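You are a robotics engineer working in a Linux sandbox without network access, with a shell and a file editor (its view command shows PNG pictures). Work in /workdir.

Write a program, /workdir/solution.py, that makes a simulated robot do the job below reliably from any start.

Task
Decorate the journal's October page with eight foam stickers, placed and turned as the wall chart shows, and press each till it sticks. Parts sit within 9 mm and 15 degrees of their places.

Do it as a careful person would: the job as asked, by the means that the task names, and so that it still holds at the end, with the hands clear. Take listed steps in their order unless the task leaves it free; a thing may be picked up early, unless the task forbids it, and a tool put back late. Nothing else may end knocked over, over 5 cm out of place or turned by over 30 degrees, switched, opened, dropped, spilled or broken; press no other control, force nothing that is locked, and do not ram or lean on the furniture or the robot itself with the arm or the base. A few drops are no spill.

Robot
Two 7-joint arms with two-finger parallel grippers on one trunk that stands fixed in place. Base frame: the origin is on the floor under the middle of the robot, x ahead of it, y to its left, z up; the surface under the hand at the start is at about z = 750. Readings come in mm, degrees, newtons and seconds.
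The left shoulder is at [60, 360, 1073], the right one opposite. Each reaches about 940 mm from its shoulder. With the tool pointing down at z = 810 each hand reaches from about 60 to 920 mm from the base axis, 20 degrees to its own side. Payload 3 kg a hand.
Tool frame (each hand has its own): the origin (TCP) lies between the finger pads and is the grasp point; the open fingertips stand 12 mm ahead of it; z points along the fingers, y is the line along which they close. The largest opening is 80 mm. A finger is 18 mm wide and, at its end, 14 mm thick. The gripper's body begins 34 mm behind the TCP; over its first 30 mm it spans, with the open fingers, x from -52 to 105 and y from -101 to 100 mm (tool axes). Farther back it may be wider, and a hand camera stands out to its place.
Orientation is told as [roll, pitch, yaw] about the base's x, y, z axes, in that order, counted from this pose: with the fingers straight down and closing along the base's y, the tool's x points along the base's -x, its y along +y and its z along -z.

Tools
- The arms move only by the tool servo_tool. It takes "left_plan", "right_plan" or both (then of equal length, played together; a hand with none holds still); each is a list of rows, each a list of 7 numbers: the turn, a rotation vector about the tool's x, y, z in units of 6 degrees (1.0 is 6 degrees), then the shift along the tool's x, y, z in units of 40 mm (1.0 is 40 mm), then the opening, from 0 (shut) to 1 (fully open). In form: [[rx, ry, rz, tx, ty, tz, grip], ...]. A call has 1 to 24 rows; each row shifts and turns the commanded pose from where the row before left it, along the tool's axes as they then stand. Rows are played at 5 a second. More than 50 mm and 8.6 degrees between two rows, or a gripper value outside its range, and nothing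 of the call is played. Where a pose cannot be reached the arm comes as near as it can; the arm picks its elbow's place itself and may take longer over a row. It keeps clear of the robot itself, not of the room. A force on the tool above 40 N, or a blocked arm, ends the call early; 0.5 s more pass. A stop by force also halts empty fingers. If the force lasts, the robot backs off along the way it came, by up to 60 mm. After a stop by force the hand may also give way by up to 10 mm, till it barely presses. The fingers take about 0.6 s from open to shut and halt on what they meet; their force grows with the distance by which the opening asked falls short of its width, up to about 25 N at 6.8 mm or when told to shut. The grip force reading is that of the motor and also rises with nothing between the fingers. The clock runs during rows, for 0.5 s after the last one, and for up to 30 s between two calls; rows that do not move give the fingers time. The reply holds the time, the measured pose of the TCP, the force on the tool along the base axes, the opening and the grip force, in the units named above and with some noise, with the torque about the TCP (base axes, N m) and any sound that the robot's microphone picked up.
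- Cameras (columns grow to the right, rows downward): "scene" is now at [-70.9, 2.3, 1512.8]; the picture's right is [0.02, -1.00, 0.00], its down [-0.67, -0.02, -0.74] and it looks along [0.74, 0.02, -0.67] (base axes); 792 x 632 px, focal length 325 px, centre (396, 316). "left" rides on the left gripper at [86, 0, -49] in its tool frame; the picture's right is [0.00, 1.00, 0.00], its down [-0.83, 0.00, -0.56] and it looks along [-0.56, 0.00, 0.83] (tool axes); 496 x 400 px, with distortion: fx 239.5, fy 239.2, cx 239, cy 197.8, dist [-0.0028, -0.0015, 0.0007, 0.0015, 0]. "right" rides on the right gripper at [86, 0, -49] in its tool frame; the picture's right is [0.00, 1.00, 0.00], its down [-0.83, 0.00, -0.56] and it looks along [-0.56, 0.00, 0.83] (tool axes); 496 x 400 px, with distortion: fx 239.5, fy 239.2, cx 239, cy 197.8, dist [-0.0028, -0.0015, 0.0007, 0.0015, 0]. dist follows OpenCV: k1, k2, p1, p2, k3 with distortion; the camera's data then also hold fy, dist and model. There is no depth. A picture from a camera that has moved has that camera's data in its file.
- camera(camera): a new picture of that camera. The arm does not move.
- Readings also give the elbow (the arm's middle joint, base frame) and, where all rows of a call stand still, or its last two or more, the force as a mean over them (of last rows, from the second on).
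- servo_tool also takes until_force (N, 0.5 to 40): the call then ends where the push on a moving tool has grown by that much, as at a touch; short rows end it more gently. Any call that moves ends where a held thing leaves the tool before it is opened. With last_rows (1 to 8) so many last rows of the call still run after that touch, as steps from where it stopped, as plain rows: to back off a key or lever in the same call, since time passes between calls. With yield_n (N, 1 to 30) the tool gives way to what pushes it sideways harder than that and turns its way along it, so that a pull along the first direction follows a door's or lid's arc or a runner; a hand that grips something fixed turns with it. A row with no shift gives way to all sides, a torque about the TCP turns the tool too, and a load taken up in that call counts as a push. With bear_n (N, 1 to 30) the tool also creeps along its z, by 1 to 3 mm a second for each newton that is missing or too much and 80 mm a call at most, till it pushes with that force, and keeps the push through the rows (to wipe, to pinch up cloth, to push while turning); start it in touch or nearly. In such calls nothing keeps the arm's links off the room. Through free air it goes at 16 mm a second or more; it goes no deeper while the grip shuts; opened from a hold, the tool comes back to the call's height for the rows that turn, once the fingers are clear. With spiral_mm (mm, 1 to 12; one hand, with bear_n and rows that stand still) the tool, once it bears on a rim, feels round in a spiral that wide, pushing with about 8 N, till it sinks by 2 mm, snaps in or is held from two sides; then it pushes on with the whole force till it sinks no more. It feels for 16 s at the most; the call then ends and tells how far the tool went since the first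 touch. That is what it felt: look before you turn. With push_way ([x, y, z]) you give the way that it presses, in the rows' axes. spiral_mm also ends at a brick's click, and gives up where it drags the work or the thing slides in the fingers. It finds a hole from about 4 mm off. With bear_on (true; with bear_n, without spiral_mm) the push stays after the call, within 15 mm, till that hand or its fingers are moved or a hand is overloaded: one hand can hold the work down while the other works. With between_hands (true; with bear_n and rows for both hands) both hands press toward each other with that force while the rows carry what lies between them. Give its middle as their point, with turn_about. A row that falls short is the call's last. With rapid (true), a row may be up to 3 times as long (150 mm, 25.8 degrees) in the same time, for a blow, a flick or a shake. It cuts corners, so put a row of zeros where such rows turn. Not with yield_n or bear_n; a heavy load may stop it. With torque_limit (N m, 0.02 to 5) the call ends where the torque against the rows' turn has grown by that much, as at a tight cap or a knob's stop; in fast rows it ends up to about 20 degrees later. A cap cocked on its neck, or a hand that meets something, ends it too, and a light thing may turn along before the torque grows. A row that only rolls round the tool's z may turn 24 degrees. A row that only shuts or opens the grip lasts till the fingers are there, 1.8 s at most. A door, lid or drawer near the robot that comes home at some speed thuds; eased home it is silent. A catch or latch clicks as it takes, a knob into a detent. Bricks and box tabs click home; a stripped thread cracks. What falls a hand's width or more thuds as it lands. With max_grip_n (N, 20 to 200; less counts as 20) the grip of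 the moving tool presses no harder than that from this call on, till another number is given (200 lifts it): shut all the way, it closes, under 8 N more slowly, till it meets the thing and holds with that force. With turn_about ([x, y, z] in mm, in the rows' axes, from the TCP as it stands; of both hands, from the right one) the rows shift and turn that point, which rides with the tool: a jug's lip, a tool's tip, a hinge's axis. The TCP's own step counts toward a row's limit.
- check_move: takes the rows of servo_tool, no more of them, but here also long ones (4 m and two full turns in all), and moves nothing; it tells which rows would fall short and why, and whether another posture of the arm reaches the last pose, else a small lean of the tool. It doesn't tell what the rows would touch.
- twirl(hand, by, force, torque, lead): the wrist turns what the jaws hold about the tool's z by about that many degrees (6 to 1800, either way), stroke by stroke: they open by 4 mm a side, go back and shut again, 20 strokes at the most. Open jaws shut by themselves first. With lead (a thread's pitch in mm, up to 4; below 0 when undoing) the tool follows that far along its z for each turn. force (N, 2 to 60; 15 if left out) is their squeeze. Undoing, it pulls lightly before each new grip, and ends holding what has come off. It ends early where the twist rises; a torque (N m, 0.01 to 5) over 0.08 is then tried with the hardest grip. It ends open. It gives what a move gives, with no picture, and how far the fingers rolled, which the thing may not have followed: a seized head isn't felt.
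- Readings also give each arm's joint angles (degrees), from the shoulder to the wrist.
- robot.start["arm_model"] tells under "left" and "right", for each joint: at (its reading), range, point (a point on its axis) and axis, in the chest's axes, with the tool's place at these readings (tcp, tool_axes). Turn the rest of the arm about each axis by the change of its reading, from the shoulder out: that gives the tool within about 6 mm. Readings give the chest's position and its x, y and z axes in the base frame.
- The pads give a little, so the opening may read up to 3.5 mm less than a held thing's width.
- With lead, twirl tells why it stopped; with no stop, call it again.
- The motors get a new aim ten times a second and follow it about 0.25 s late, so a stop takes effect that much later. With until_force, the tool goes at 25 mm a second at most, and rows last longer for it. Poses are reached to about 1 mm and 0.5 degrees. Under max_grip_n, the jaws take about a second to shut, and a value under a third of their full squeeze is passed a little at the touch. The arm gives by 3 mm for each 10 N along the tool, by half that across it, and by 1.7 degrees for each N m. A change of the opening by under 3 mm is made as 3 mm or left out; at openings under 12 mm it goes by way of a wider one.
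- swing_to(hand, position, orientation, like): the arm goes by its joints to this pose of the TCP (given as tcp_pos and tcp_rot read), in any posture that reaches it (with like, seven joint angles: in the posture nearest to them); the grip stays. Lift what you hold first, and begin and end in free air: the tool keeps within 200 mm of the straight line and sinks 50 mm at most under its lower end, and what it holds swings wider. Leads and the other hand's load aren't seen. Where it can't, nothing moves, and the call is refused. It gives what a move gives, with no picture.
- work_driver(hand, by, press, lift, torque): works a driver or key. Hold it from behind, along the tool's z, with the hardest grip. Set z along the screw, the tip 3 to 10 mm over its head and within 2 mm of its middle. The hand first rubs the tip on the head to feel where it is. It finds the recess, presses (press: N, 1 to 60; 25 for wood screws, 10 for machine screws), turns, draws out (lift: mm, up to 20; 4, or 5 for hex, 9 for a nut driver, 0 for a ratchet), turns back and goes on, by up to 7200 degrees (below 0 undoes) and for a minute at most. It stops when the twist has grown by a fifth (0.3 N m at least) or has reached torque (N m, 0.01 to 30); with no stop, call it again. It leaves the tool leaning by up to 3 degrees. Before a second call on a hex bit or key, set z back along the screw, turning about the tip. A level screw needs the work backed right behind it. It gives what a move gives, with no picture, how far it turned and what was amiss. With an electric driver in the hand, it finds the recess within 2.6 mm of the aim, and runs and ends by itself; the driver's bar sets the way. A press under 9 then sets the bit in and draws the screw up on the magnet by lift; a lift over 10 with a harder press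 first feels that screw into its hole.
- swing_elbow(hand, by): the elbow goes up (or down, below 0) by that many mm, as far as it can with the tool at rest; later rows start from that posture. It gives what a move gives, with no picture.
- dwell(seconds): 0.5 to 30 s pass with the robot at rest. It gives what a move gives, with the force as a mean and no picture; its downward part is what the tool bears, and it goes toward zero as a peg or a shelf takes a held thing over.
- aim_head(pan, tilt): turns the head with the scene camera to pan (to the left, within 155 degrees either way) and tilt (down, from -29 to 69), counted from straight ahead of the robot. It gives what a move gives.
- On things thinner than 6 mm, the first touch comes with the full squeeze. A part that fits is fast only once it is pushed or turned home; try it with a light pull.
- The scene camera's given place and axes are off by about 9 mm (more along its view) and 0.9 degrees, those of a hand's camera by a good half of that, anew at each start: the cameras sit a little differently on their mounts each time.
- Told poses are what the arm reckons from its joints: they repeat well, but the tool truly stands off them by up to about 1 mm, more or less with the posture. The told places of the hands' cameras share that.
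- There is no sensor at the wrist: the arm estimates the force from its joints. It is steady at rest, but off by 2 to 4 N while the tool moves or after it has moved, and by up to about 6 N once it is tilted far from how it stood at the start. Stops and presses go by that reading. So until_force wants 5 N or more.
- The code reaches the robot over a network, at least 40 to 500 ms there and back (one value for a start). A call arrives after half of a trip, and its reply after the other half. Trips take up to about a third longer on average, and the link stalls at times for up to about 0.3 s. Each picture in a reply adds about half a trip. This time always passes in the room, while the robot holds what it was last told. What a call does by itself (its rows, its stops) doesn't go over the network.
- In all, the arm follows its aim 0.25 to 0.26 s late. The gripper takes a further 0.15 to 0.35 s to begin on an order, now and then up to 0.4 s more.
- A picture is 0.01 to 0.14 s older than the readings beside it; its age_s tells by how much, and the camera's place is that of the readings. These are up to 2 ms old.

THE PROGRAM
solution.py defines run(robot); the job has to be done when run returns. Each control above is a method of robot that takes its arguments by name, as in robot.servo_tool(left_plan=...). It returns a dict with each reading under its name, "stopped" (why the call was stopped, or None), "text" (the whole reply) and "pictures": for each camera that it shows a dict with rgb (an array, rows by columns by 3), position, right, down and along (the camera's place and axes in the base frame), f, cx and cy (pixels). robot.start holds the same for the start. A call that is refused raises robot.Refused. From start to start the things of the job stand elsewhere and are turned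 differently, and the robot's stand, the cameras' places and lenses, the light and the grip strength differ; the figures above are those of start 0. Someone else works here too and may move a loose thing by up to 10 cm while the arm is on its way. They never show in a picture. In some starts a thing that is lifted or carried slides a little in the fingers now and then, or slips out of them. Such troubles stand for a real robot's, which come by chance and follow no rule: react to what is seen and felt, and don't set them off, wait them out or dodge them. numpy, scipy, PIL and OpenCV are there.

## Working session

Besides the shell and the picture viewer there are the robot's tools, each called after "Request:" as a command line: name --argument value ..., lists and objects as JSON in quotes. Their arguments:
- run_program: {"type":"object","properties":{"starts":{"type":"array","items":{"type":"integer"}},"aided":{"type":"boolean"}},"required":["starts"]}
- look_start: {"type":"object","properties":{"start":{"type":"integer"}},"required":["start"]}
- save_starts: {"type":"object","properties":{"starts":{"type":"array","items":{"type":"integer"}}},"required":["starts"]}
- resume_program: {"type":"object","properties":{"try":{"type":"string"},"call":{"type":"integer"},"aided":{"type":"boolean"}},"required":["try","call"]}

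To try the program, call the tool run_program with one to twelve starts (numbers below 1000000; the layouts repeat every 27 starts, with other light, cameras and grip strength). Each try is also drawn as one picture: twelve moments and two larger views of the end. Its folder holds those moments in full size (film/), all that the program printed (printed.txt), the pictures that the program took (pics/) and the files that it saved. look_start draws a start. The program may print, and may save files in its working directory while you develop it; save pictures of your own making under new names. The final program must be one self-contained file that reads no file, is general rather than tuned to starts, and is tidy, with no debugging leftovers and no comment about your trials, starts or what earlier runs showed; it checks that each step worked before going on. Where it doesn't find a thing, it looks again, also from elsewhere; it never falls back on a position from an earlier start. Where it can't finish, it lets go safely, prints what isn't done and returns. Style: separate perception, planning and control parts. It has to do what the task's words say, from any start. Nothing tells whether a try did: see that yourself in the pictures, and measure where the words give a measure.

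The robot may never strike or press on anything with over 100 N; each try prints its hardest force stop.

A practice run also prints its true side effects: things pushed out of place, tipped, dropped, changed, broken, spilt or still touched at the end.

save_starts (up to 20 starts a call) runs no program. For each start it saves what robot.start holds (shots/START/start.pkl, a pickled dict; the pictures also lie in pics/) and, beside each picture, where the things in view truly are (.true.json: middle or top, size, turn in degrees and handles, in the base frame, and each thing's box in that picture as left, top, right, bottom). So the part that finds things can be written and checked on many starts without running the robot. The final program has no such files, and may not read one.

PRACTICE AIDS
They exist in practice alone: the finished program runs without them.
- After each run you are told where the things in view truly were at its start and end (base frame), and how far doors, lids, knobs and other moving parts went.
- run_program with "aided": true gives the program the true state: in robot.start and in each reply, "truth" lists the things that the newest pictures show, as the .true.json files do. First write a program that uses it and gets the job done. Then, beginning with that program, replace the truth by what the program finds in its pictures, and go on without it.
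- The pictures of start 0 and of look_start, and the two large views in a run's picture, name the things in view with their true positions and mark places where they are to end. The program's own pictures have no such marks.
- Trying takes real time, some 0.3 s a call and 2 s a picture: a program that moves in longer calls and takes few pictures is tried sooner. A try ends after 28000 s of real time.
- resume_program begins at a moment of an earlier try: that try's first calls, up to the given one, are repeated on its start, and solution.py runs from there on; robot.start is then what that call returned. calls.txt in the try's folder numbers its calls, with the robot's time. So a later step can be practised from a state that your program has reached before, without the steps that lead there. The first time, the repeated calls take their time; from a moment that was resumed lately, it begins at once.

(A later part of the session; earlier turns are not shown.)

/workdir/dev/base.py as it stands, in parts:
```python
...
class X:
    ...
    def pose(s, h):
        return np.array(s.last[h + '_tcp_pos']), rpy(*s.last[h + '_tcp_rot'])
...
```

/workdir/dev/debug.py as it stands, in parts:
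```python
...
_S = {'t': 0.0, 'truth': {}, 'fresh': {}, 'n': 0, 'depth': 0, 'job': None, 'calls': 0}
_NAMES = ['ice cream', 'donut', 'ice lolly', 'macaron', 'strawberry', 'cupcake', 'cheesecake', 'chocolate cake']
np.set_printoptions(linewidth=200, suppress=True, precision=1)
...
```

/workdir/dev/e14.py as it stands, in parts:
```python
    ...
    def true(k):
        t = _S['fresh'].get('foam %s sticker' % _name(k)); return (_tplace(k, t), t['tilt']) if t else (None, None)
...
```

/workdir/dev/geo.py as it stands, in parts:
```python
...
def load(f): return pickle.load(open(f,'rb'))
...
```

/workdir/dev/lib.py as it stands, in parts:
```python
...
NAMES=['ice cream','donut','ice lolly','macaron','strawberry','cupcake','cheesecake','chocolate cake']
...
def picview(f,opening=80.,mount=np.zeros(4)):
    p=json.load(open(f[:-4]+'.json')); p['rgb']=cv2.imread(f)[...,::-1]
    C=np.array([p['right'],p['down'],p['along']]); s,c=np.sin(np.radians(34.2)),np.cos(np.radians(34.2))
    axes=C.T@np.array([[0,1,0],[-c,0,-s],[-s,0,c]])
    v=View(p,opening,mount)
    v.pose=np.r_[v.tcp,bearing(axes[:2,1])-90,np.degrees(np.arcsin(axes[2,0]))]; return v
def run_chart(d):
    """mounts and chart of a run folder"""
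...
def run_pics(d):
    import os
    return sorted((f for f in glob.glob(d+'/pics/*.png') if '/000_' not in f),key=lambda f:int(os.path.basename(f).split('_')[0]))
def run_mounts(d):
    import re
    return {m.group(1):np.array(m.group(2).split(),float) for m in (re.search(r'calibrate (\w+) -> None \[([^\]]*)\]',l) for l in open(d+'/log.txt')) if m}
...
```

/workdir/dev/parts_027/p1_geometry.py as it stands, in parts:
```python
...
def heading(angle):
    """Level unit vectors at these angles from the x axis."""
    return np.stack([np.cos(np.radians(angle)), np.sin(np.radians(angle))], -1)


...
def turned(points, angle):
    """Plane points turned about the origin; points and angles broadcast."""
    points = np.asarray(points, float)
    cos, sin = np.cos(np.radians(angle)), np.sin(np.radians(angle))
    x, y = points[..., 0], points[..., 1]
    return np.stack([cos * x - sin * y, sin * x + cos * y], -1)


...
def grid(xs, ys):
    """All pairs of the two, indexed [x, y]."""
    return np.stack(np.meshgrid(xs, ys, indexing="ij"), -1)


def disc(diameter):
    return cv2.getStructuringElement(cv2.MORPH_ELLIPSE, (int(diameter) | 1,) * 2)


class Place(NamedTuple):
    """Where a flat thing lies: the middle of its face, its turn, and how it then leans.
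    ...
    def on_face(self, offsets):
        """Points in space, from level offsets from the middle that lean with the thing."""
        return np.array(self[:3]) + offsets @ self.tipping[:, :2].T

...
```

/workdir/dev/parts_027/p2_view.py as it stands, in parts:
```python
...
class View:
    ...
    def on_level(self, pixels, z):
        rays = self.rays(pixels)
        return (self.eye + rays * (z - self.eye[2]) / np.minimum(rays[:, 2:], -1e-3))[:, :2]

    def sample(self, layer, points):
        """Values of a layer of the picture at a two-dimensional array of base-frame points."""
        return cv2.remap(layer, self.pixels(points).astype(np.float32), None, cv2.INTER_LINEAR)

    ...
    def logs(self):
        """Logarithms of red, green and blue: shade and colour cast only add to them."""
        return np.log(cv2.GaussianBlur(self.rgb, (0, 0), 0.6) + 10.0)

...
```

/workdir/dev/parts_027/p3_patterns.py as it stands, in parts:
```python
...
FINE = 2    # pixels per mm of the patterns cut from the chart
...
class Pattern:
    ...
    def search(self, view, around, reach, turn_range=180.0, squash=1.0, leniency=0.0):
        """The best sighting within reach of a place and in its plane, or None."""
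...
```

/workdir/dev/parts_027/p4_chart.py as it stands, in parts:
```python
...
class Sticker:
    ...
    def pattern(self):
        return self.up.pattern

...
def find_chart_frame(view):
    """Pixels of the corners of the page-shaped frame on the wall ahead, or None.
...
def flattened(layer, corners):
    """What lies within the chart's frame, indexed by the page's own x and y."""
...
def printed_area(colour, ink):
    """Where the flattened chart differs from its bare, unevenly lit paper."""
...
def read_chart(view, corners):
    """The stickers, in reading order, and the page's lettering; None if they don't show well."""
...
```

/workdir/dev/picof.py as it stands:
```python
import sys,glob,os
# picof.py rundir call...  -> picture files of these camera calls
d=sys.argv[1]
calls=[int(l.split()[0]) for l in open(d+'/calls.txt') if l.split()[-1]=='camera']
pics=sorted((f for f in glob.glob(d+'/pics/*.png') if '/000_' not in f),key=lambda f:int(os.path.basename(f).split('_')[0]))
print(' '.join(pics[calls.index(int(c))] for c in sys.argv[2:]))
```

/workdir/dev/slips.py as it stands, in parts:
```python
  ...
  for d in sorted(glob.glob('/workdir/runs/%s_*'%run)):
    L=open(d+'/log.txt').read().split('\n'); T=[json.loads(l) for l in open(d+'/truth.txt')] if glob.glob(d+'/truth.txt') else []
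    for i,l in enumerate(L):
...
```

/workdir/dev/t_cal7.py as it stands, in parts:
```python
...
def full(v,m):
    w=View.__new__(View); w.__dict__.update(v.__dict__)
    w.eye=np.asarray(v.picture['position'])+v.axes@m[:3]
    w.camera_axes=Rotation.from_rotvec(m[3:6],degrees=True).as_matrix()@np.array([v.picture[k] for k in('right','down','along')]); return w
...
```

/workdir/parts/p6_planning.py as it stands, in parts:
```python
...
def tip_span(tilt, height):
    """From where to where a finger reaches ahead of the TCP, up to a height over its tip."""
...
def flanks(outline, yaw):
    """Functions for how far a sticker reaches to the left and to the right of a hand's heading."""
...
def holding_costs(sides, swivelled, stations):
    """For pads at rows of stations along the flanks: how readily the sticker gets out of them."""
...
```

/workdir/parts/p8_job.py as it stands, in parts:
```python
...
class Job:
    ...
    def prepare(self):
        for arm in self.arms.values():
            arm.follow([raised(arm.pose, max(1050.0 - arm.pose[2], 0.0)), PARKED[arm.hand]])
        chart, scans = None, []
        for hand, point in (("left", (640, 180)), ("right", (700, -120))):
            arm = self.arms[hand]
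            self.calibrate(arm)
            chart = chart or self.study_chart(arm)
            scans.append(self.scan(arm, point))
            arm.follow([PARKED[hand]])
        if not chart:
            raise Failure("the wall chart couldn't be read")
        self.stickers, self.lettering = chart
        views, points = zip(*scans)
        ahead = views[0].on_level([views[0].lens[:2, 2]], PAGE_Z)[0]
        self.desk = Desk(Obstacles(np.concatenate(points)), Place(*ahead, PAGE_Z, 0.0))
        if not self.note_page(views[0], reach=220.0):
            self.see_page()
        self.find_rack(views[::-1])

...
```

```bash
cd /workdir && cat > dev/t_prof.py <<'EOF'
exec(open('/workdir/dev/lib.py').read())
import pickle
M,(st,lett)=run_chart('/workdir/runs/028_start1025')
k=st[0]; middles=np.arange(-18.0,18.1,1.5); print('      ',' '.join('%5.1f'%m for m in middles))
for yaw,tilt,depth in ((54,-25,5),(60,-20,5),(66,-20,5),(72,-14,5),(78,-14,5),(84,-14,5),(90,-14,5),(96,-14,5),(180,32,5),(186,40,2.5)):
    left,right=flanks(k.outline,yaw); sw=[flanks(k.outline,yaw+b) for b in (-10,-5,5,10)]
    pad=np.linspace(*tip_span(tilt,depth-1.0),13); tcps=middles-pad.mean()
    c=holding_costs((left,right),sw,tcps[:,None]+pad)
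    print('%3d %3d'%(yaw,tilt),' '.join('%5.1f'%x for x in np.minimum(c,99)),pad[[0,-1]])
    if yaw in (60,72): print('   left',' '.join('%5.1f'%x for x in left(middles))); print('  right',' '.join('%5.1f'%x for x in right(middles)))
EOF
python3 dev/t_prof.py
```

```text
       -18.0 -16.5 -15.0 -13.5 -12.0 -10.5  -9.0  -7.5  -6.0  -4.5  -3.0  -1.5   0.0   1.5   3.0   4.5   6.0   7.5   9.0  10.5  12.0  13.5  15.0  16.5  18.0
 54 -25  99.0  99.0  99.0  99.0  86.4  32.6  12.4   3.5   5.4   8.5  12.1  14.7  17.5  20.1  26.1  34.1  39.6  45.2  47.7  45.9  52.6  52.9  53.1  53.5  53.9 [-4.95  5.49]
 60 -20  99.0  99.0  83.2  34.3  12.0   2.7   1.5   1.0   1.3   2.1   3.7   6.5   9.7  14.8  21.8  26.0  30.6  30.4  29.7  35.6  55.5  64.8  85.5  85.6  85.8 [-5.81  6.64]
   left  19.5  20.7  21.1  21.1  21.1  21.1  21.1  21.1  21.1  21.1  21.1  21.2  21.2  21.2  21.2  21.2  21.2  20.7  19.0  17.3  15.7  14.0  12.3  10.6   8.8
  right   5.3   9.9  14.3  18.6  22.2  23.3  23.9  23.8  23.5  23.2  22.8  22.5  21.8  20.9  20.0  19.2  18.3  17.5  16.6  15.7  14.9  14.0  13.1  12.3  11.4
 66 -20  47.5  31.6  27.2   9.1   4.4   2.4   2.1   1.9   1.9   2.1   2.5   5.0   9.9  13.0  17.0  18.1  17.8  17.5  16.7  16.1  26.4  65.6  86.8  99.0  99.0 [-5.81  6.64]
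 72 -14   6.2   4.8   4.1   2.7   2.3   2.0   1.9   1.8   2.1   2.5   2.8   3.6   4.2   4.8   6.0   6.5   6.5   6.5   6.6   6.7   6.7   6.7  11.9  12.1  18.0 [-6.83 10.21]
   left  10.2  14.7  19.2  22.9  23.6  23.8  23.5  23.1  22.8  22.5  22.2  21.9  21.6  21.3  21.0  20.7  20.4  20.1  19.8  19.4  18.1  15.4  12.8  10.2   7.6
  right   8.0  18.9  20.7  21.5  21.7  21.7  21.7  21.7  21.7  21.3  20.8  20.3  19.8  19.3  18.9  18.4  17.9  17.4  16.9  16.4  15.9  15.4  15.0  14.5  14.0
 78 -14  37.4  25.6  20.1   7.5   2.4   2.1   2.1   2.1   2.2   2.4   4.5   6.1   8.3   9.1   7.9   7.6   6.5   6.4   6.4   6.6   6.9   7.5   8.7   9.4  10.5 [-6.83 10.21]
 84 -14  99.0  99.0  98.0  34.0  14.1   5.3   2.2   2.0   1.8   1.7   1.7   2.9   7.6  12.6  17.6  20.1  20.2  20.2  20.2  20.1  19.9  19.7  19.4  19.0  18.7 [-6.83 10.21]
 90 -14  99.0  99.0  99.0  91.0  55.1  17.6   5.5   1.0   0.5   0.4   0.4   0.4   1.4   7.6  18.6  28.0  36.8  39.3  38.7  38.2  36.9  35.7  34.4  33.2  32.0 [-6.83 10.21]
 96 -14  97.3  98.6  99.0  99.0  79.1  59.7  31.3  10.4   2.6   3.2   4.4   5.9   7.6   9.5  15.1  24.7  40.4  49.5  60.6  61.2  59.8  58.4  55.5  52.8  50.1 [-6.83 10.21]
180  32  32.2  26.8  22.7  14.9   9.5   6.3   5.2   5.8   5.1   4.3   2.9   2.1   1.8   2.0   2.6   3.8   5.0   5.9   6.7   7.2   8.5  12.5  22.4  26.1  35.0 [-5.13  3.77]
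186  40  99.0  99.0  99.0  99.0  59.1  21.2   9.5   8.5   7.9   7.5   6.9   6.6   6.3   6.3   8.0  10.0  11.9  13.6  13.9  22.6  55.9  82.3  99.0  99.0  99.0 [-2.61  0.44]
```

```bash
cd /workdir && cat > dev/t_outl2.py <<'EOF'
exec(open('/workdir/dev/lib.py').read())
S=8; span=(np.arange(480)[::-1]-240)/S
def px(p): return np.int32(np.c_[240-p[:,1]*S,240-p[:,0]*S])
ims=[]; ims2=[]
for d in ('028_start1025','024_start1011','028_start1018','028_start1021'):
    d='/workdir/runs/'+d
    M=run_mounts(d); _,(st,lett)=run_chart(d); k=st[int(sys.argv[1])]
    for f in run_pics(d)[:8]:
        v=picview(f)
        if v.pose[4]<-40 and v.tcp[0]>800 and 'left' in f: c=find_chart_frame(v); F=flattened(v.rgb,c)
    src=(k.pattern.middle+FINE*grid(span,span))[...,::-1].astype(np.float32)
    im=np.uint8(np.clip(cv2.remap(F,src,None,cv2.INTER_CUBIC),0,255))[...,::-1].copy(); cv2.polylines(im,[px(k.outline)],True,(0,0,255),1); ims.append(im)
    best=None
    for f in run_pics(d)[24:75]:
        h='left' if 'left' in f else 'right'; v=picview(f,80,M[h])
        if v.pose[4]<-1 or v.eye[2]>900: continue
        for z in (761.,782.):
            p=v.on_level([[239,150]],z)[0]
            s=k.pattern.search(v,Place(*p,z,0.),50)
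            if s and (best is None or s.score>best[0].score): best=(s,v)
    if best:
        s,v=best; im=np.uint8(v.sample(v.rgb,s.place.on_face(turned(grid(span,span),s.place.turn))))[...,::-1].copy(); cv2.polylines(im,[px(k.outline)],True,(0,0,255),1); ims2.append(im)
    else: ims2.append(0*im)
cv2.imwrite('view/outl.png',np.vstack([np.hstack(ims),np.hstack(ims2)]))
EOF
python3 dev/t_outl2.py 0
```

```text
(no output)
```

View /workdir/view/outl.png

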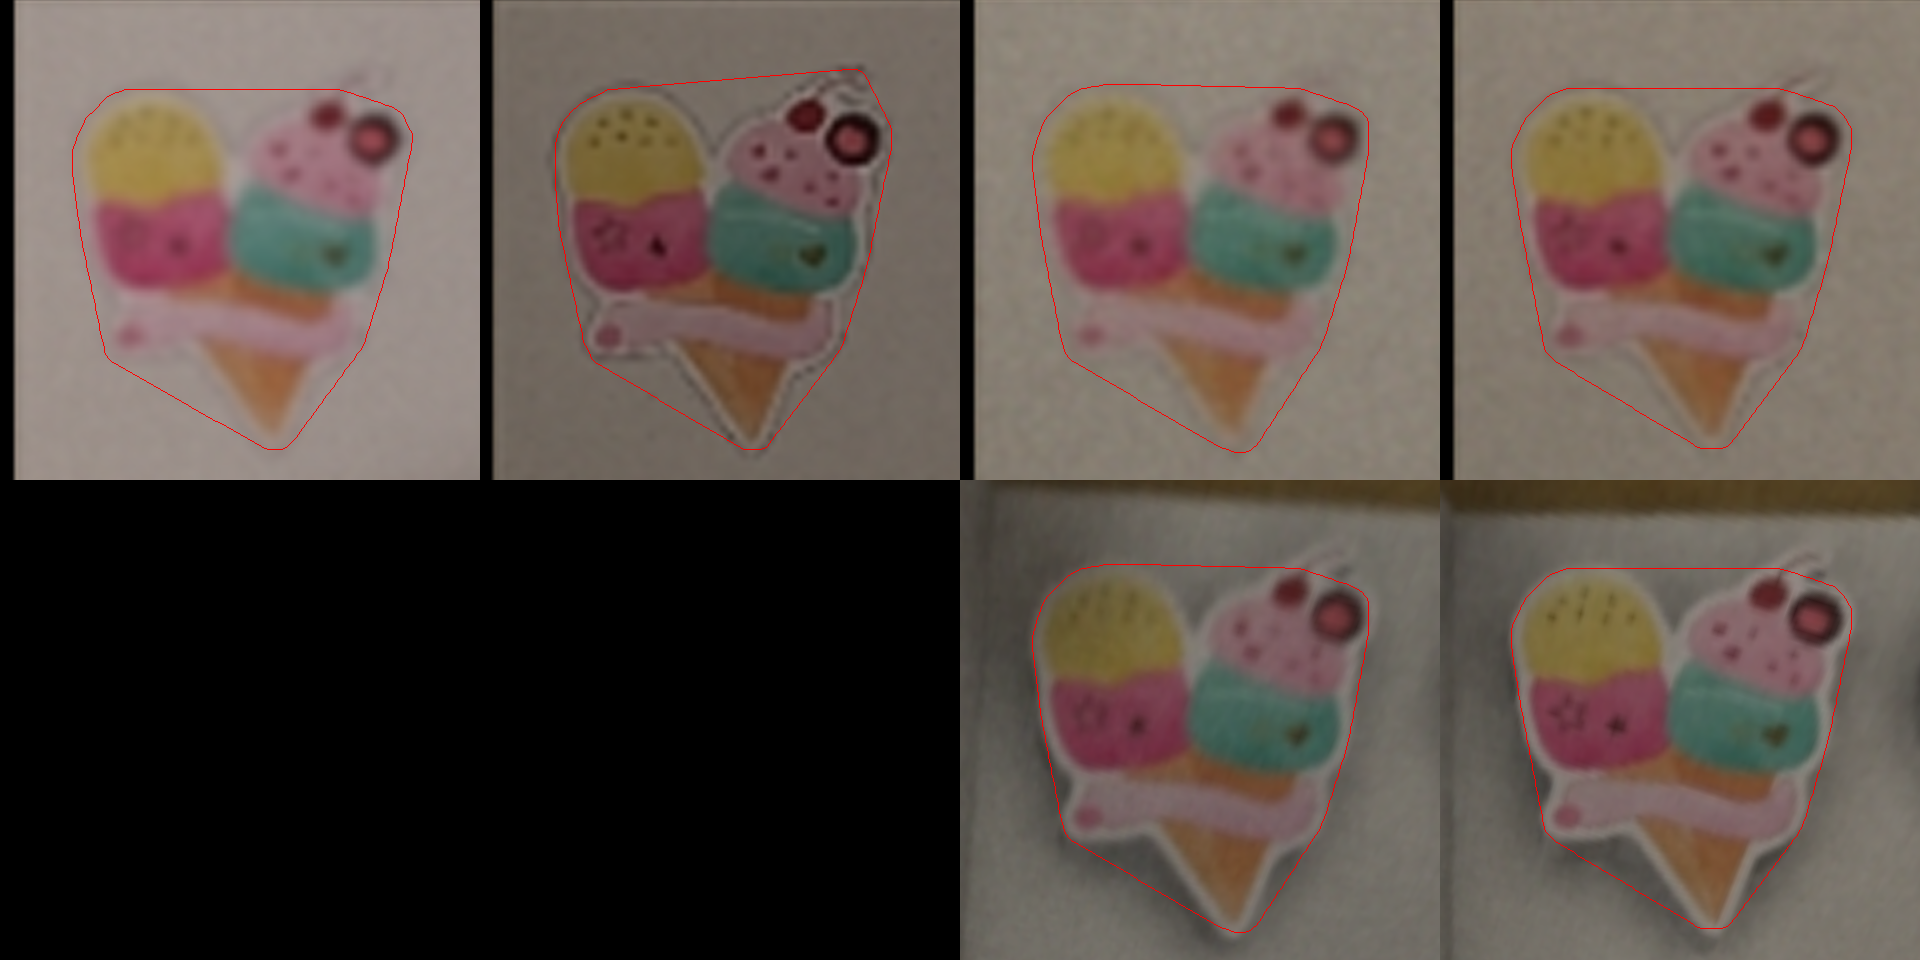

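```bash
cd /workdir && python3 - <<'EOF'
import json,glob,re,subprocess,cv2,numpy as np
T={}
for f in glob.glob('shots/0/pics/*.true.json'):
    for t in json.load(open(f))['things']:
        if t['name'].startswith('foam'): T[t['name']]=t
for n,t in T.items(): print(n,t.get('size'))
ims=[]
for s in (1019,1023,1089,1017,1024,1021):
    d=f'runs/028_start{s}'; L=open(d+'/log.txt').read().split('\n')
    i=next(i for i,l in enumerate(L) if ' lay ' in l and 'ice cream' in l); l=next(l for l in L[i:] if 'note_page' in l); c=int(l.split()[1][1:])
    cams=[int(l.split()[0]) for l in open(d+'/calls.txt') if l.split()[-1]=='camera']; c=min(cams,key=lambda x:abs(x-c))
    f=subprocess.check_output(['python3','dev/picof.py',d,str(c)]).decode().strip()
    im=cv2.imread(f)[225:385,150:330][::-1,::-1]; im=cv2.resize(im,None,fx=3.4,fy=3.4,interpolation=cv2.INTER_CUBIC)
    im=np.uint8(255*(im/255.)**0.7); cv2.putText(im,re.search('yaw.*d\d',L[i])[0],(4,20),0,0.7,(0,255,255),2); ims.append(im)
cv2.imwrite('view/m1.png',np.vstack([np.hstack(ims[:3]),np.hstack(ims[3:])]))
EOF
```

```text
foam ice cream sticker [43.0, 47.0, 4.0]
foam donut sticker [32.0, 31.0, 4.0]
foam ice lolly sticker [30.0, 33.0, 4.0]
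foam macaron sticker [24.0, 43.0, 4.0]
foam cupcake sticker [26.0, 30.0, 4.0]
foam cheesecake sticker [28.0, 28.0, 4.0]
foam chocolate cake sticker [31.0, 24.0, 4.0]
foam strawberry sticker [24.0, 30.0, 4.0]<stdin>:14: SyntaxWarning: invalid escape sequence '\d'
```

View /workdir/view/m1.png

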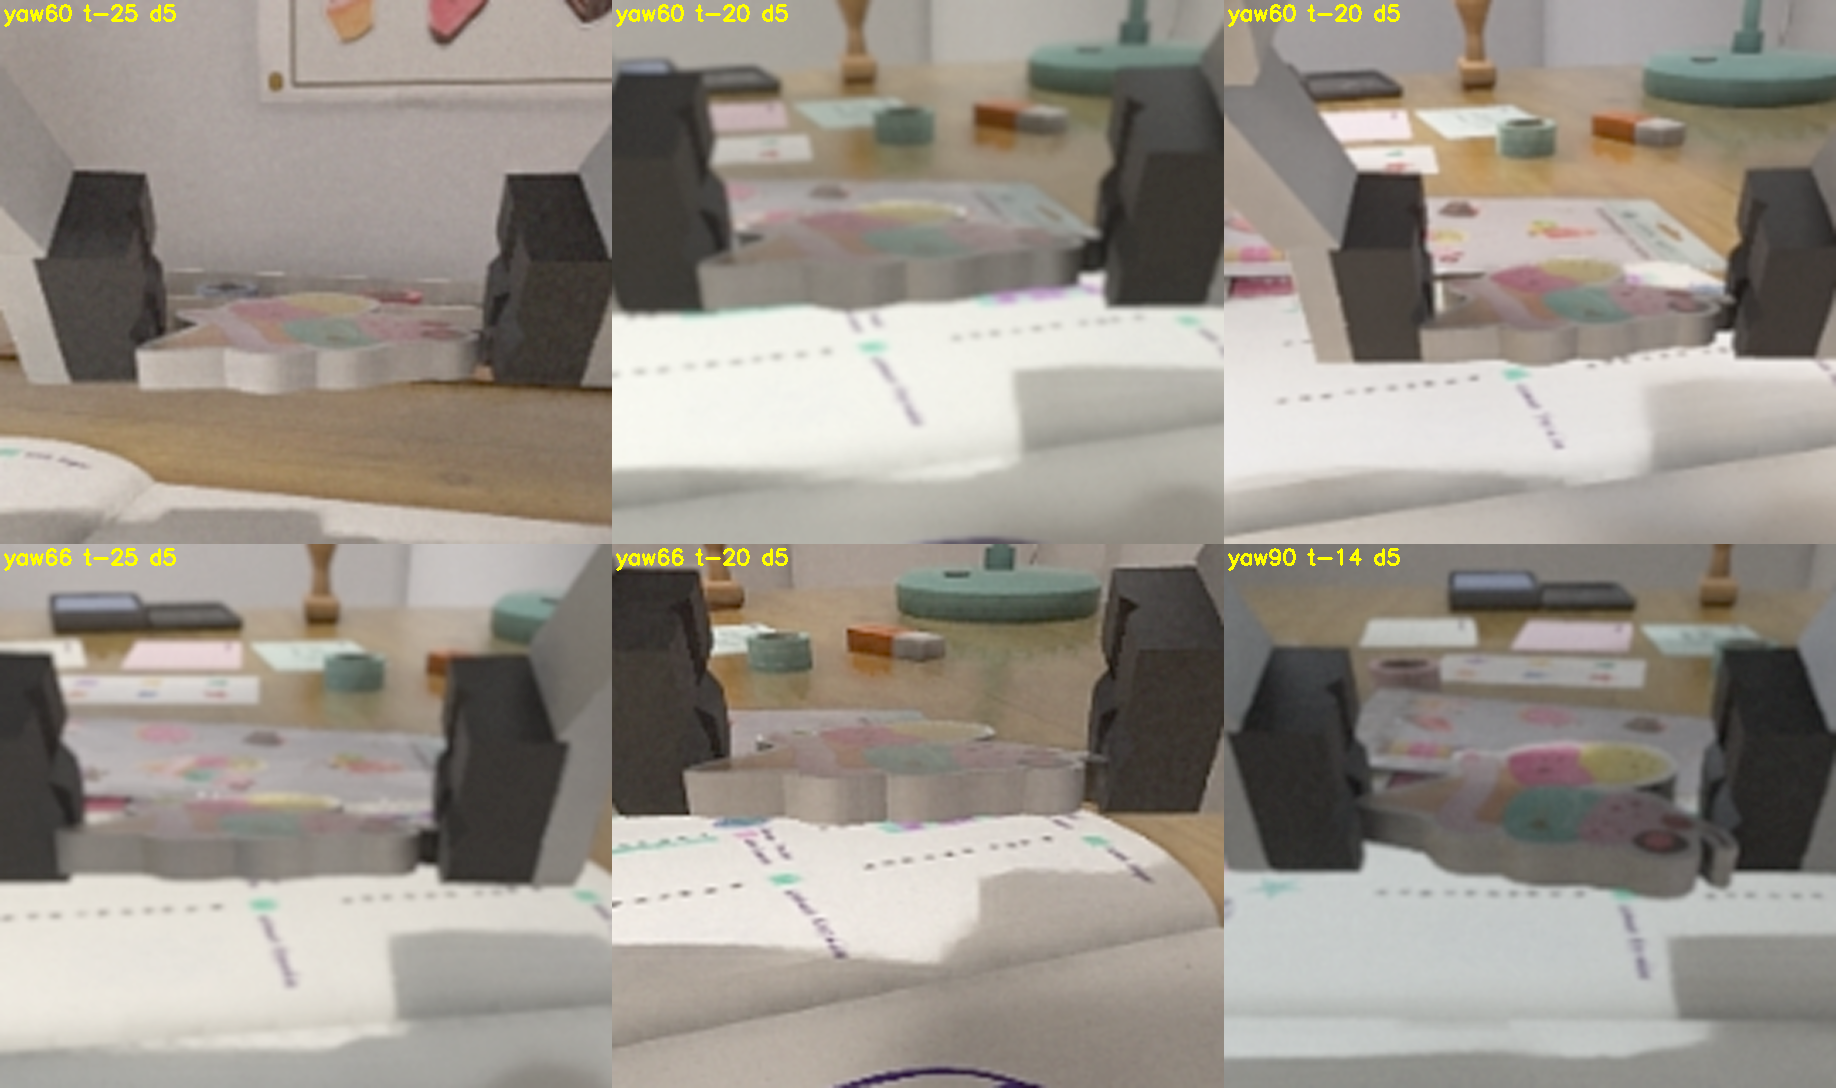

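```bash
cd /workdir && cat > dev/t_outl3.py <<'EOF'
exec(open('/workdir/dev/lib.py').read())
import os
if not os.path.exists('/tmp/charts.pkl'):
    C=[]
    for d in sorted(glob.glob('/workdir/runs/02[34678]_*')):
        for f in run_pics(d)[:9]:
            v=picview(f)
            if v.pose[4]<-40 and v.tcp[0]>800 and 'left' in f and (c:=find_chart_frame(v)) is not None: C.append((f,c)); break
    pickle.dump(C,open('/tmp/charts.pkl','wb'))
C=pickle.load(open('/tmp/charts.pkl','rb'))
DT=[-10,0,20,0,0,-20,0,20]; TRUE=np.array([(47,43),(31,32),(33,30),(43,24),(30,24),(30,26),(28,28),(24,31)])
R=[read_chart(picview(f),c) for f,c in C]; print(len(R),sum(r is None for r in R)); R=[r[0] for r in R if r]
H=heading(np.arange(0,360,5.)); S=8; ims=[]
def px(p): return np.int32(np.c_[240-p[:,1]*S,240-p[:,0]*S])
for i in range(8):
    O=[r[i].outline+r[i].goal.xy for r in R]; m=np.mean([r[i].goal.xy for r in R],0)
    O=[r[i].outline for r in R]
    sz=np.array([np.ptp(turned(o,DT[i]),axis=0) for o in O]); sup=np.array([(o@H.T).max(0) for o in O])
    print('%-14s size err %s sd %s  worst support range %.1f'%(NAMES[i],sz.mean(0)-TRUE[i],sz.std(0),np.ptp(sup,axis=0).max()))
    im=np.full((480,480,3),255,np.uint8)
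    for o in O: cv2.polylines(im,[px(o)],True,(0,0,255),1)
    ims.append(im)
cv2.imwrite('view/outl.png',cv2.resize(np.vstack([np.hstack(ims[:4]),np.hstack(ims[4:])]),None,fx=0.75,fy=0.75,interpolation=cv2.INTER_AREA))
EOF
python3 dev/t_outl3.py
```

```text
42 0
ice cream      size err [0.98 0.02] sd [0.33 0.12]  worst support range 3.9
donut          size err [-0.07  0.08] sd [0.42 0.33]  worst support range 1.1
ice lolly      size err [-0.03  0.1 ] sd [0.18 0.14]  worst support range 1.0
macaron        size err [ 0.39 -0.35] sd [0.21 0.26]  worst support range 1.0
strawberry     size err [0.99 1.83] sd [0.54 0.62]  worst support range 2.4
cupcake        size err [0.66 0.57] sd [0.22 0.3 ]  worst support range 1.0
cheesecake     size err [-0.37 -0.05] sd [0.25 0.37]  worst support range 1.1
chocolate cake size err [0.71 0.05] sd [0.15 0.18]  worst support range 0.8
```

View /workdir/view/outl.png

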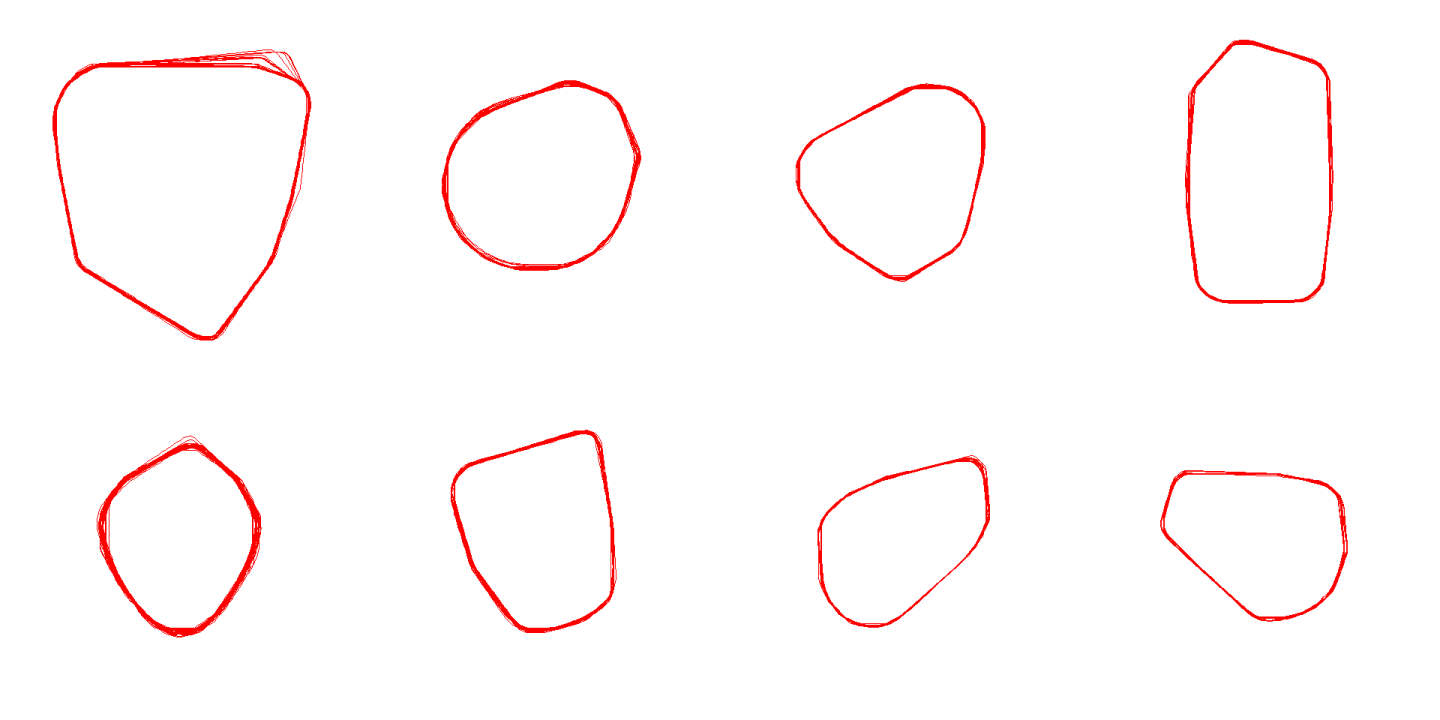

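```bash
cd /workdir && cat > dev/t_outl4.py <<'EOF'
exec(open('/workdir/dev/lib.py').read())
C=pickle.load(open('/tmp/charts.pkl','rb')); ims=[]
for f,c in C[::2]:
    v=picview(f); colour,ink=flattened(v.colour,c),flattened(v.ink,c); st,_=read_chart(v,c)
    g=flattened(v.logs.mean(2),c)
    bh=cv2.morphologyEx(cv2.GaussianBlur(g,(0,0),1.0),cv2.MORPH_BLACKHAT,disc(5*FINE))
    printed=printed_area(colour,ink); bare=cv2.dilate(np.uint8(printed),disc(16*FINE))==0; bare[:10]=bare[-10:]=False; bare[:,:10]=bare[:,-10:]=False
    print(f.split('/')[3][:14],'noise %.3f %.3f'%tuple(np.percentile(bh[bare],[50,99.5])),end=' | ')
    r,q=np.int32(st[0].pattern.middle)
    im=np.uint8(np.clip(bh[r:r+58,q-56:q+2][::-1,::-1]/0.08*255,0,255)); ims.append(cv2.resize(im,None,fx=4,fy=4,interpolation=cv2.INTER_NEAREST))
cv2.imwrite('view/outl.png',np.vstack([np.hstack(ims[i:i+7]) for i in (0,7,14)]))
EOF
python3 dev/t_outl4.py
```

```text
023_start1001 noise 0.000 0.010 | 023_start1003 noise 0.004 0.026 | 024_start1005 noise 0.002 0.022 | 024_start1007 noise 0.002 0.021 | 024_start1009 noise 0.002 0.017 | 024_start1011 noise 0.002 0.019 | 024_start1013 noise 0.003 0.022 | 024_start1015 noise 0.000 0.011 | 026_start0 noise 0.001 0.012 | 026_start14 noise 0.004 0.032 | 026_start21 noise 0.001 0.018 | 026_start3 noise 0.003 0.025 | 027_start0 noise 0.001 0.012 | 027_start14 noise 0.004 0.032 | 027_start24 noise 0.002 0.019 | 028_start1017 noise 0.001 0.012 | 028_start1019 noise 0.003 0.020 | 028_start1021 noise 0.004 0.024 | 028_start1023 noise 0.000 0.011 | 028_start1025 noise 0.001 0.013 | 028_start1089 noise 0.002 0.019 | 
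```

View /workdir/view/outl.png

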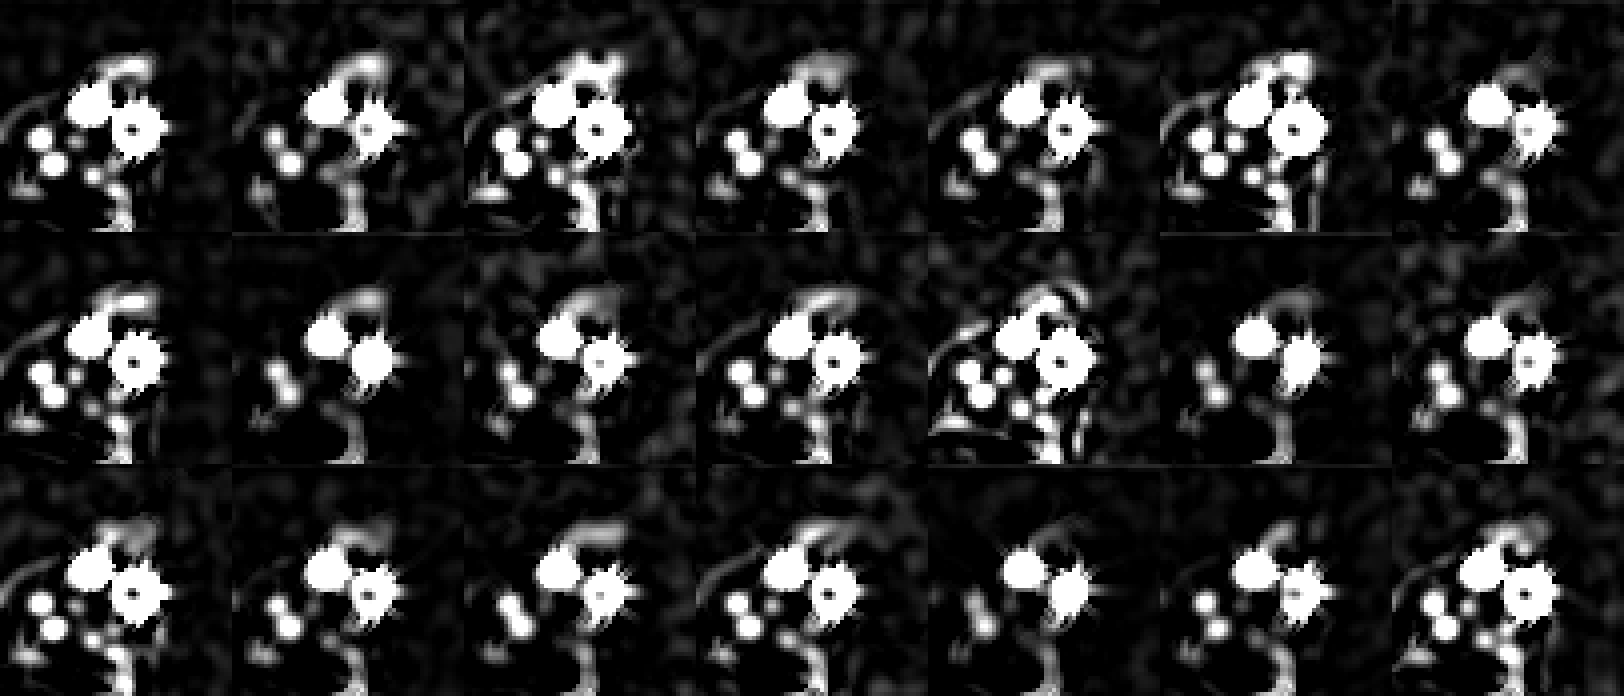

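```bash
cd /workdir && ls && wc -l parts/* && cat build.sh && cat parts/p4*
```

```text
__pycache__
build.sh
dev
parts
pics
runs
shots
solution.py
start0
view
   56 parts/p0_head.py
  122 parts/p1_geometry.py
  157 parts/p2_view.py
  101 parts/p3_patterns.py
  169 parts/p4_chart.py
  147 parts/p5_desk.py
  442 parts/p6_planning.py
  196 parts/p7_control.py
  686 parts/p8_job.py
 2076 total
#!/bin/bash
cd /workdir; cat parts/p*.py > solution.py
for f in "$@"; do cat dev/$f.py >> solution.py; done
python3 -m py_compile solution.py && wc -l solution.py


# ---------------------------------------------------------------------------------------------
# Perception: the wall chart
# ---------------------------------------------------------------------------------------------

FRAME_MARGIN = 1.0    # from the page's edge to the middle of the line drawn around it


@dataclass(eq=False)
class Side:
    """A sticker as it shows from one side."""
    pattern: Pattern
    outline: np.ndarray     # closely spaced points of its convex outline, in its own axes


@dataclass(eq=False)
class Sticker:
    name: str
    goal: Place             # relative to the page
    face: Side
    back: Side
    up: Side                # the side that it was last seen from

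    @property
    def pattern(self):
        return self.up.pattern

    @property
    def outline(self):
        return self.up.outline

    def lowest_at(self, place):
        """Height of the lowest point of its underside."""
        return place.on_face(turned(self.outline, place.turn))[:, 2].min() - THICKNESS


def sharpened_corners(corners, ink):
    """Corners of a four-sided frame, from lines fitted along the middle of its strokes."""
    lines, offsets = [], np.arange(-5, 5.01, 0.25)
    for start, end in zip(corners, np.roll(corners, -1, 0)):
        normal = turned(unit(end - start), 90)
        along = start + np.linspace(0.08, 0.92, 40)[:, None] * (end - start)
        across = (along[:, None] + offsets[:, None] * normal).astype(np.float32)
        depth = cv2.remap(ink, across, None, cv2.INTER_LINEAR)
        weight = np.maximum(depth - 0.5 * depth.max(1, keepdims=True), 1e-9)
        stroke = along + np.outer(weight @ offsets / weight.sum(1), normal)
        dx, dy, x, y = cv2.fitLine(np.float32(stroke), cv2.DIST_HUBER, 0.3, 0.01, 0.01).ravel()
        lines.append(np.cross([x, y, 1], [x + dx, y + dy, 1]))
    crossings = np.cross(np.roll(lines, 1, 0), lines)
    return crossings[:, :2] / crossings[:, 2:]


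def find_chart_frame(view):
    """Pixels of the corners of the page-shaped frame on the wall ahead, or None.

    Their order: bottom right, top right, top left, bottom left.
    """
    for level in (0.2, 0.14, 0.1, 0.07, 0.05):
        blank = (view.ink < level).astype(np.uint8)
        for contour in cv2.findContours(blank, cv2.RETR_LIST, cv2.CHAIN_APPROX_SIMPLE)[0]:
            hull = cv2.convexHull(contour)
            if not max(2500, 0.85 * cv2.contourArea(hull)) < cv2.contourArea(contour) < 1e5:
                continue
            corners = cv2.approxPolyDP(hull, 0.03 * cv2.arcLength(hull, True), True)[:, 0]
            if len(corners) != 4:
                continue
            corners = sharpened_corners(corners.astype(float), view.ink)
            rays = view.rays(corners)
            on_wall = rays[:, [2, 1]] / rays[:, :1]
            order = np.argsort(bearing(on_wall - on_wall.mean(0)))
            sides = np.linalg.norm(on_wall[order] - np.roll(on_wall[order], -1, 0), axis=1)
            if abs(sides[::2].sum() / sides[1::2].sum() - PAGE_SIZE[0] / PAGE_SIZE[1]) < 0.12:
                return corners[order]
    return None


def triangulate(views, pixels):
    """The points that several views show at these pixels."""
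    directions = unit(np.array([view.rays(seen) for view, seen in zip(views, pixels)]))
    across = np.eye(3) - directions[..., None] * directions[..., None, :]
    eyes = np.array([view.eye for view in views])[:, None, :, None]
    return np.linalg.solve(across.sum(0), (across @ eyes).sum(0))[..., 0]


def flattened(layer, corners):
    """What lies within the chart's frame, indexed by the page's own x and y."""
    rows, columns = (PAGE_SIZE * FINE).astype(int)
    low, high = -FRAME_MARGIN * FINE - 0.5, (PAGE_SIZE + FRAME_MARGIN) * FINE - 0.5
    target = np.float32([[low, low], [low, high[0]], [high[1], high[0]], [high[1], low]])
    warp = cv2.getPerspectiveTransform(np.float32(corners), target)
    return cv2.warpPerspective(layer, warp, (columns, rows), flags=cv2.INTER_CUBIC)


def printed_area(colour, ink):
    """Where the flattened chart differs from its bare, unevenly lit paper."""
    colour = cv2.GaussianBlur(colour, (0, 0), 0.5 * FINE)
    inside = np.zeros(ink.shape, bool)
    inside[3 * FINE:-3 * FINE, 3 * FINE:-3 * FINE] = True
    tint = np.linalg.norm(colour[..., :2] - np.median(colour[..., :2], (0, 1)), axis=2)
    bold = ((tint > 0.15) | (ink > 0.2)).astype(np.uint8)
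    bare = np.float32(inside & (cv2.dilate(bold, disc(6 * FINE)) == 0))
    weight = cv2.GaussianBlur(bare, (0, 0), 5 * FINE)[..., None] + 1e-12
    paper = cv2.GaussianBlur(colour * bare[..., None], (0, 0), 5 * FINE) / weight
    contrast = np.linalg.norm(colour - paper, axis=2)
    nearby = cv2.dilate(contrast, disc(3 * FINE))
    return inside & (contrast > np.maximum(0.075, 0.4 * np.minimum(nearby, 0.6)))


def convex_outline(points, margin):
    """Points about half a mm apart on the convex hull of some points, grown by a margin."""
    ring = margin * heading(np.arange(0.0, 360.0, 15.0))
    hull = cv2.convexHull(np.float32(points))[:, 0]
    hull = cv2.convexHull(np.float32(hull[:, None] + ring).reshape(-1, 2))[:, 0]
    loop = np.r_[hull, hull[:1]]
    run = np.r_[0, np.cumsum(np.linalg.norm(np.diff(loop, axis=0), axis=1))]
    stations = np.arange(0, run[-1], 0.5)
    return np.stack([np.interp(stations, run, loop[:, axis]) for axis in (0, 1)], 1)


def printed_face(colour, shape):
    """The face of a sticker whose print has this shape in the flattened chart."""
    middle = np.argwhere(shape).mean(0)
    mask = cv2.dilate(np.uint8(shape), disc(2 * FINE)) > 0
    return Side(Pattern("tint", colour[..., :2].copy(), mask, middle, least_score=0.75),
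                convex_outline((np.argwhere(shape) - middle) / FINE, BORDER))


def blank_back(shape):
    """The back of the same sticker: only its mirrored shape shows, paler than its surroundings."""
    mirrored = shape[:, ::-1]
    middle = np.argwhere(mirrored).mean(0)
    foam = cv2.dilate(np.uint8(mirrored), disc(2 * BORDER * FINE))
    foam = np.float32(cv2.GaussianBlur(np.float32(foam), (0, 0), 0.7 * FINE) > 0.5)
    sheet = edge_sides(foam, 0.8 * FINE, 2.0 * FINE, 0.1)
    mask = cv2.dilate(foam, disc(4 * FINE)) > 0
    return Side(Pattern("relief", sheet, mask, middle, least_score=0.58),
                convex_outline((np.argwhere(mirrored) - middle) / FINE, BORDER))


def read_chart(view, corners):
    """The stickers, in reading order, and the page's lettering; None if they don't show well."""
    colour, ink = flattened(view.colour, corners), flattened(view.ink, corners)
    page_middle = (np.array(ink.shape) - 1) / 2
    printed = printed_area(colour, ink)
    joined = cv2.morphologyEx(printed.astype(np.uint8), cv2.MORPH_CLOSE, disc(2.5 * FINE))
    shapes, count = ndimage.label(joined, np.ones((3, 3)))
    lettering, found = np.zeros(ink.shape, np.uint8), []
    for shape in (shapes == label for label in range(1, count + 1)):
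        if ndimage.distance_transform_edt(shape).max() > 5 * FINE:
            found.append(ndimage.binary_fill_holes(shape))
        elif shape.sum() > 15 * FINE ** 2:
            lettering |= shape
    if len(found) != STICKER_COUNT or not lettering.any():
        return None
    stickers = []
    for shape in found:
        near = cv2.dilate(shape.astype(np.uint8), disc(8 * FINE)) > 0
        shape |= printed & near & (lettering == 0)
        face = printed_face(colour, shape)
        goal = Place(*(face.pattern.middle - page_middle) / FINE, THICKNESS, 0.0)
        down, across = PAGE_SIZE / 2 - goal.xy
        stickers.append(Sticker(
            f"the sticker for {across:.0f} mm from the page's left and {down:.0f} mm from its top",
            goal, face, blank_back(shape), up=face))
    stickers.sort(key=lambda sticker: -sticker.goal.x - 0.3 * sticker.goal.y)
    beside_stickers = cv2.dilate(np.uint8(np.any(found, 0)), disc(8 * FINE)) > 0
    mask = (cv2.dilate(lettering, disc(7 * FINE)) > 0) & ~beside_stickers
    return stickers, Pattern("ink", ink, mask, page_middle, least_score=0.6)
```

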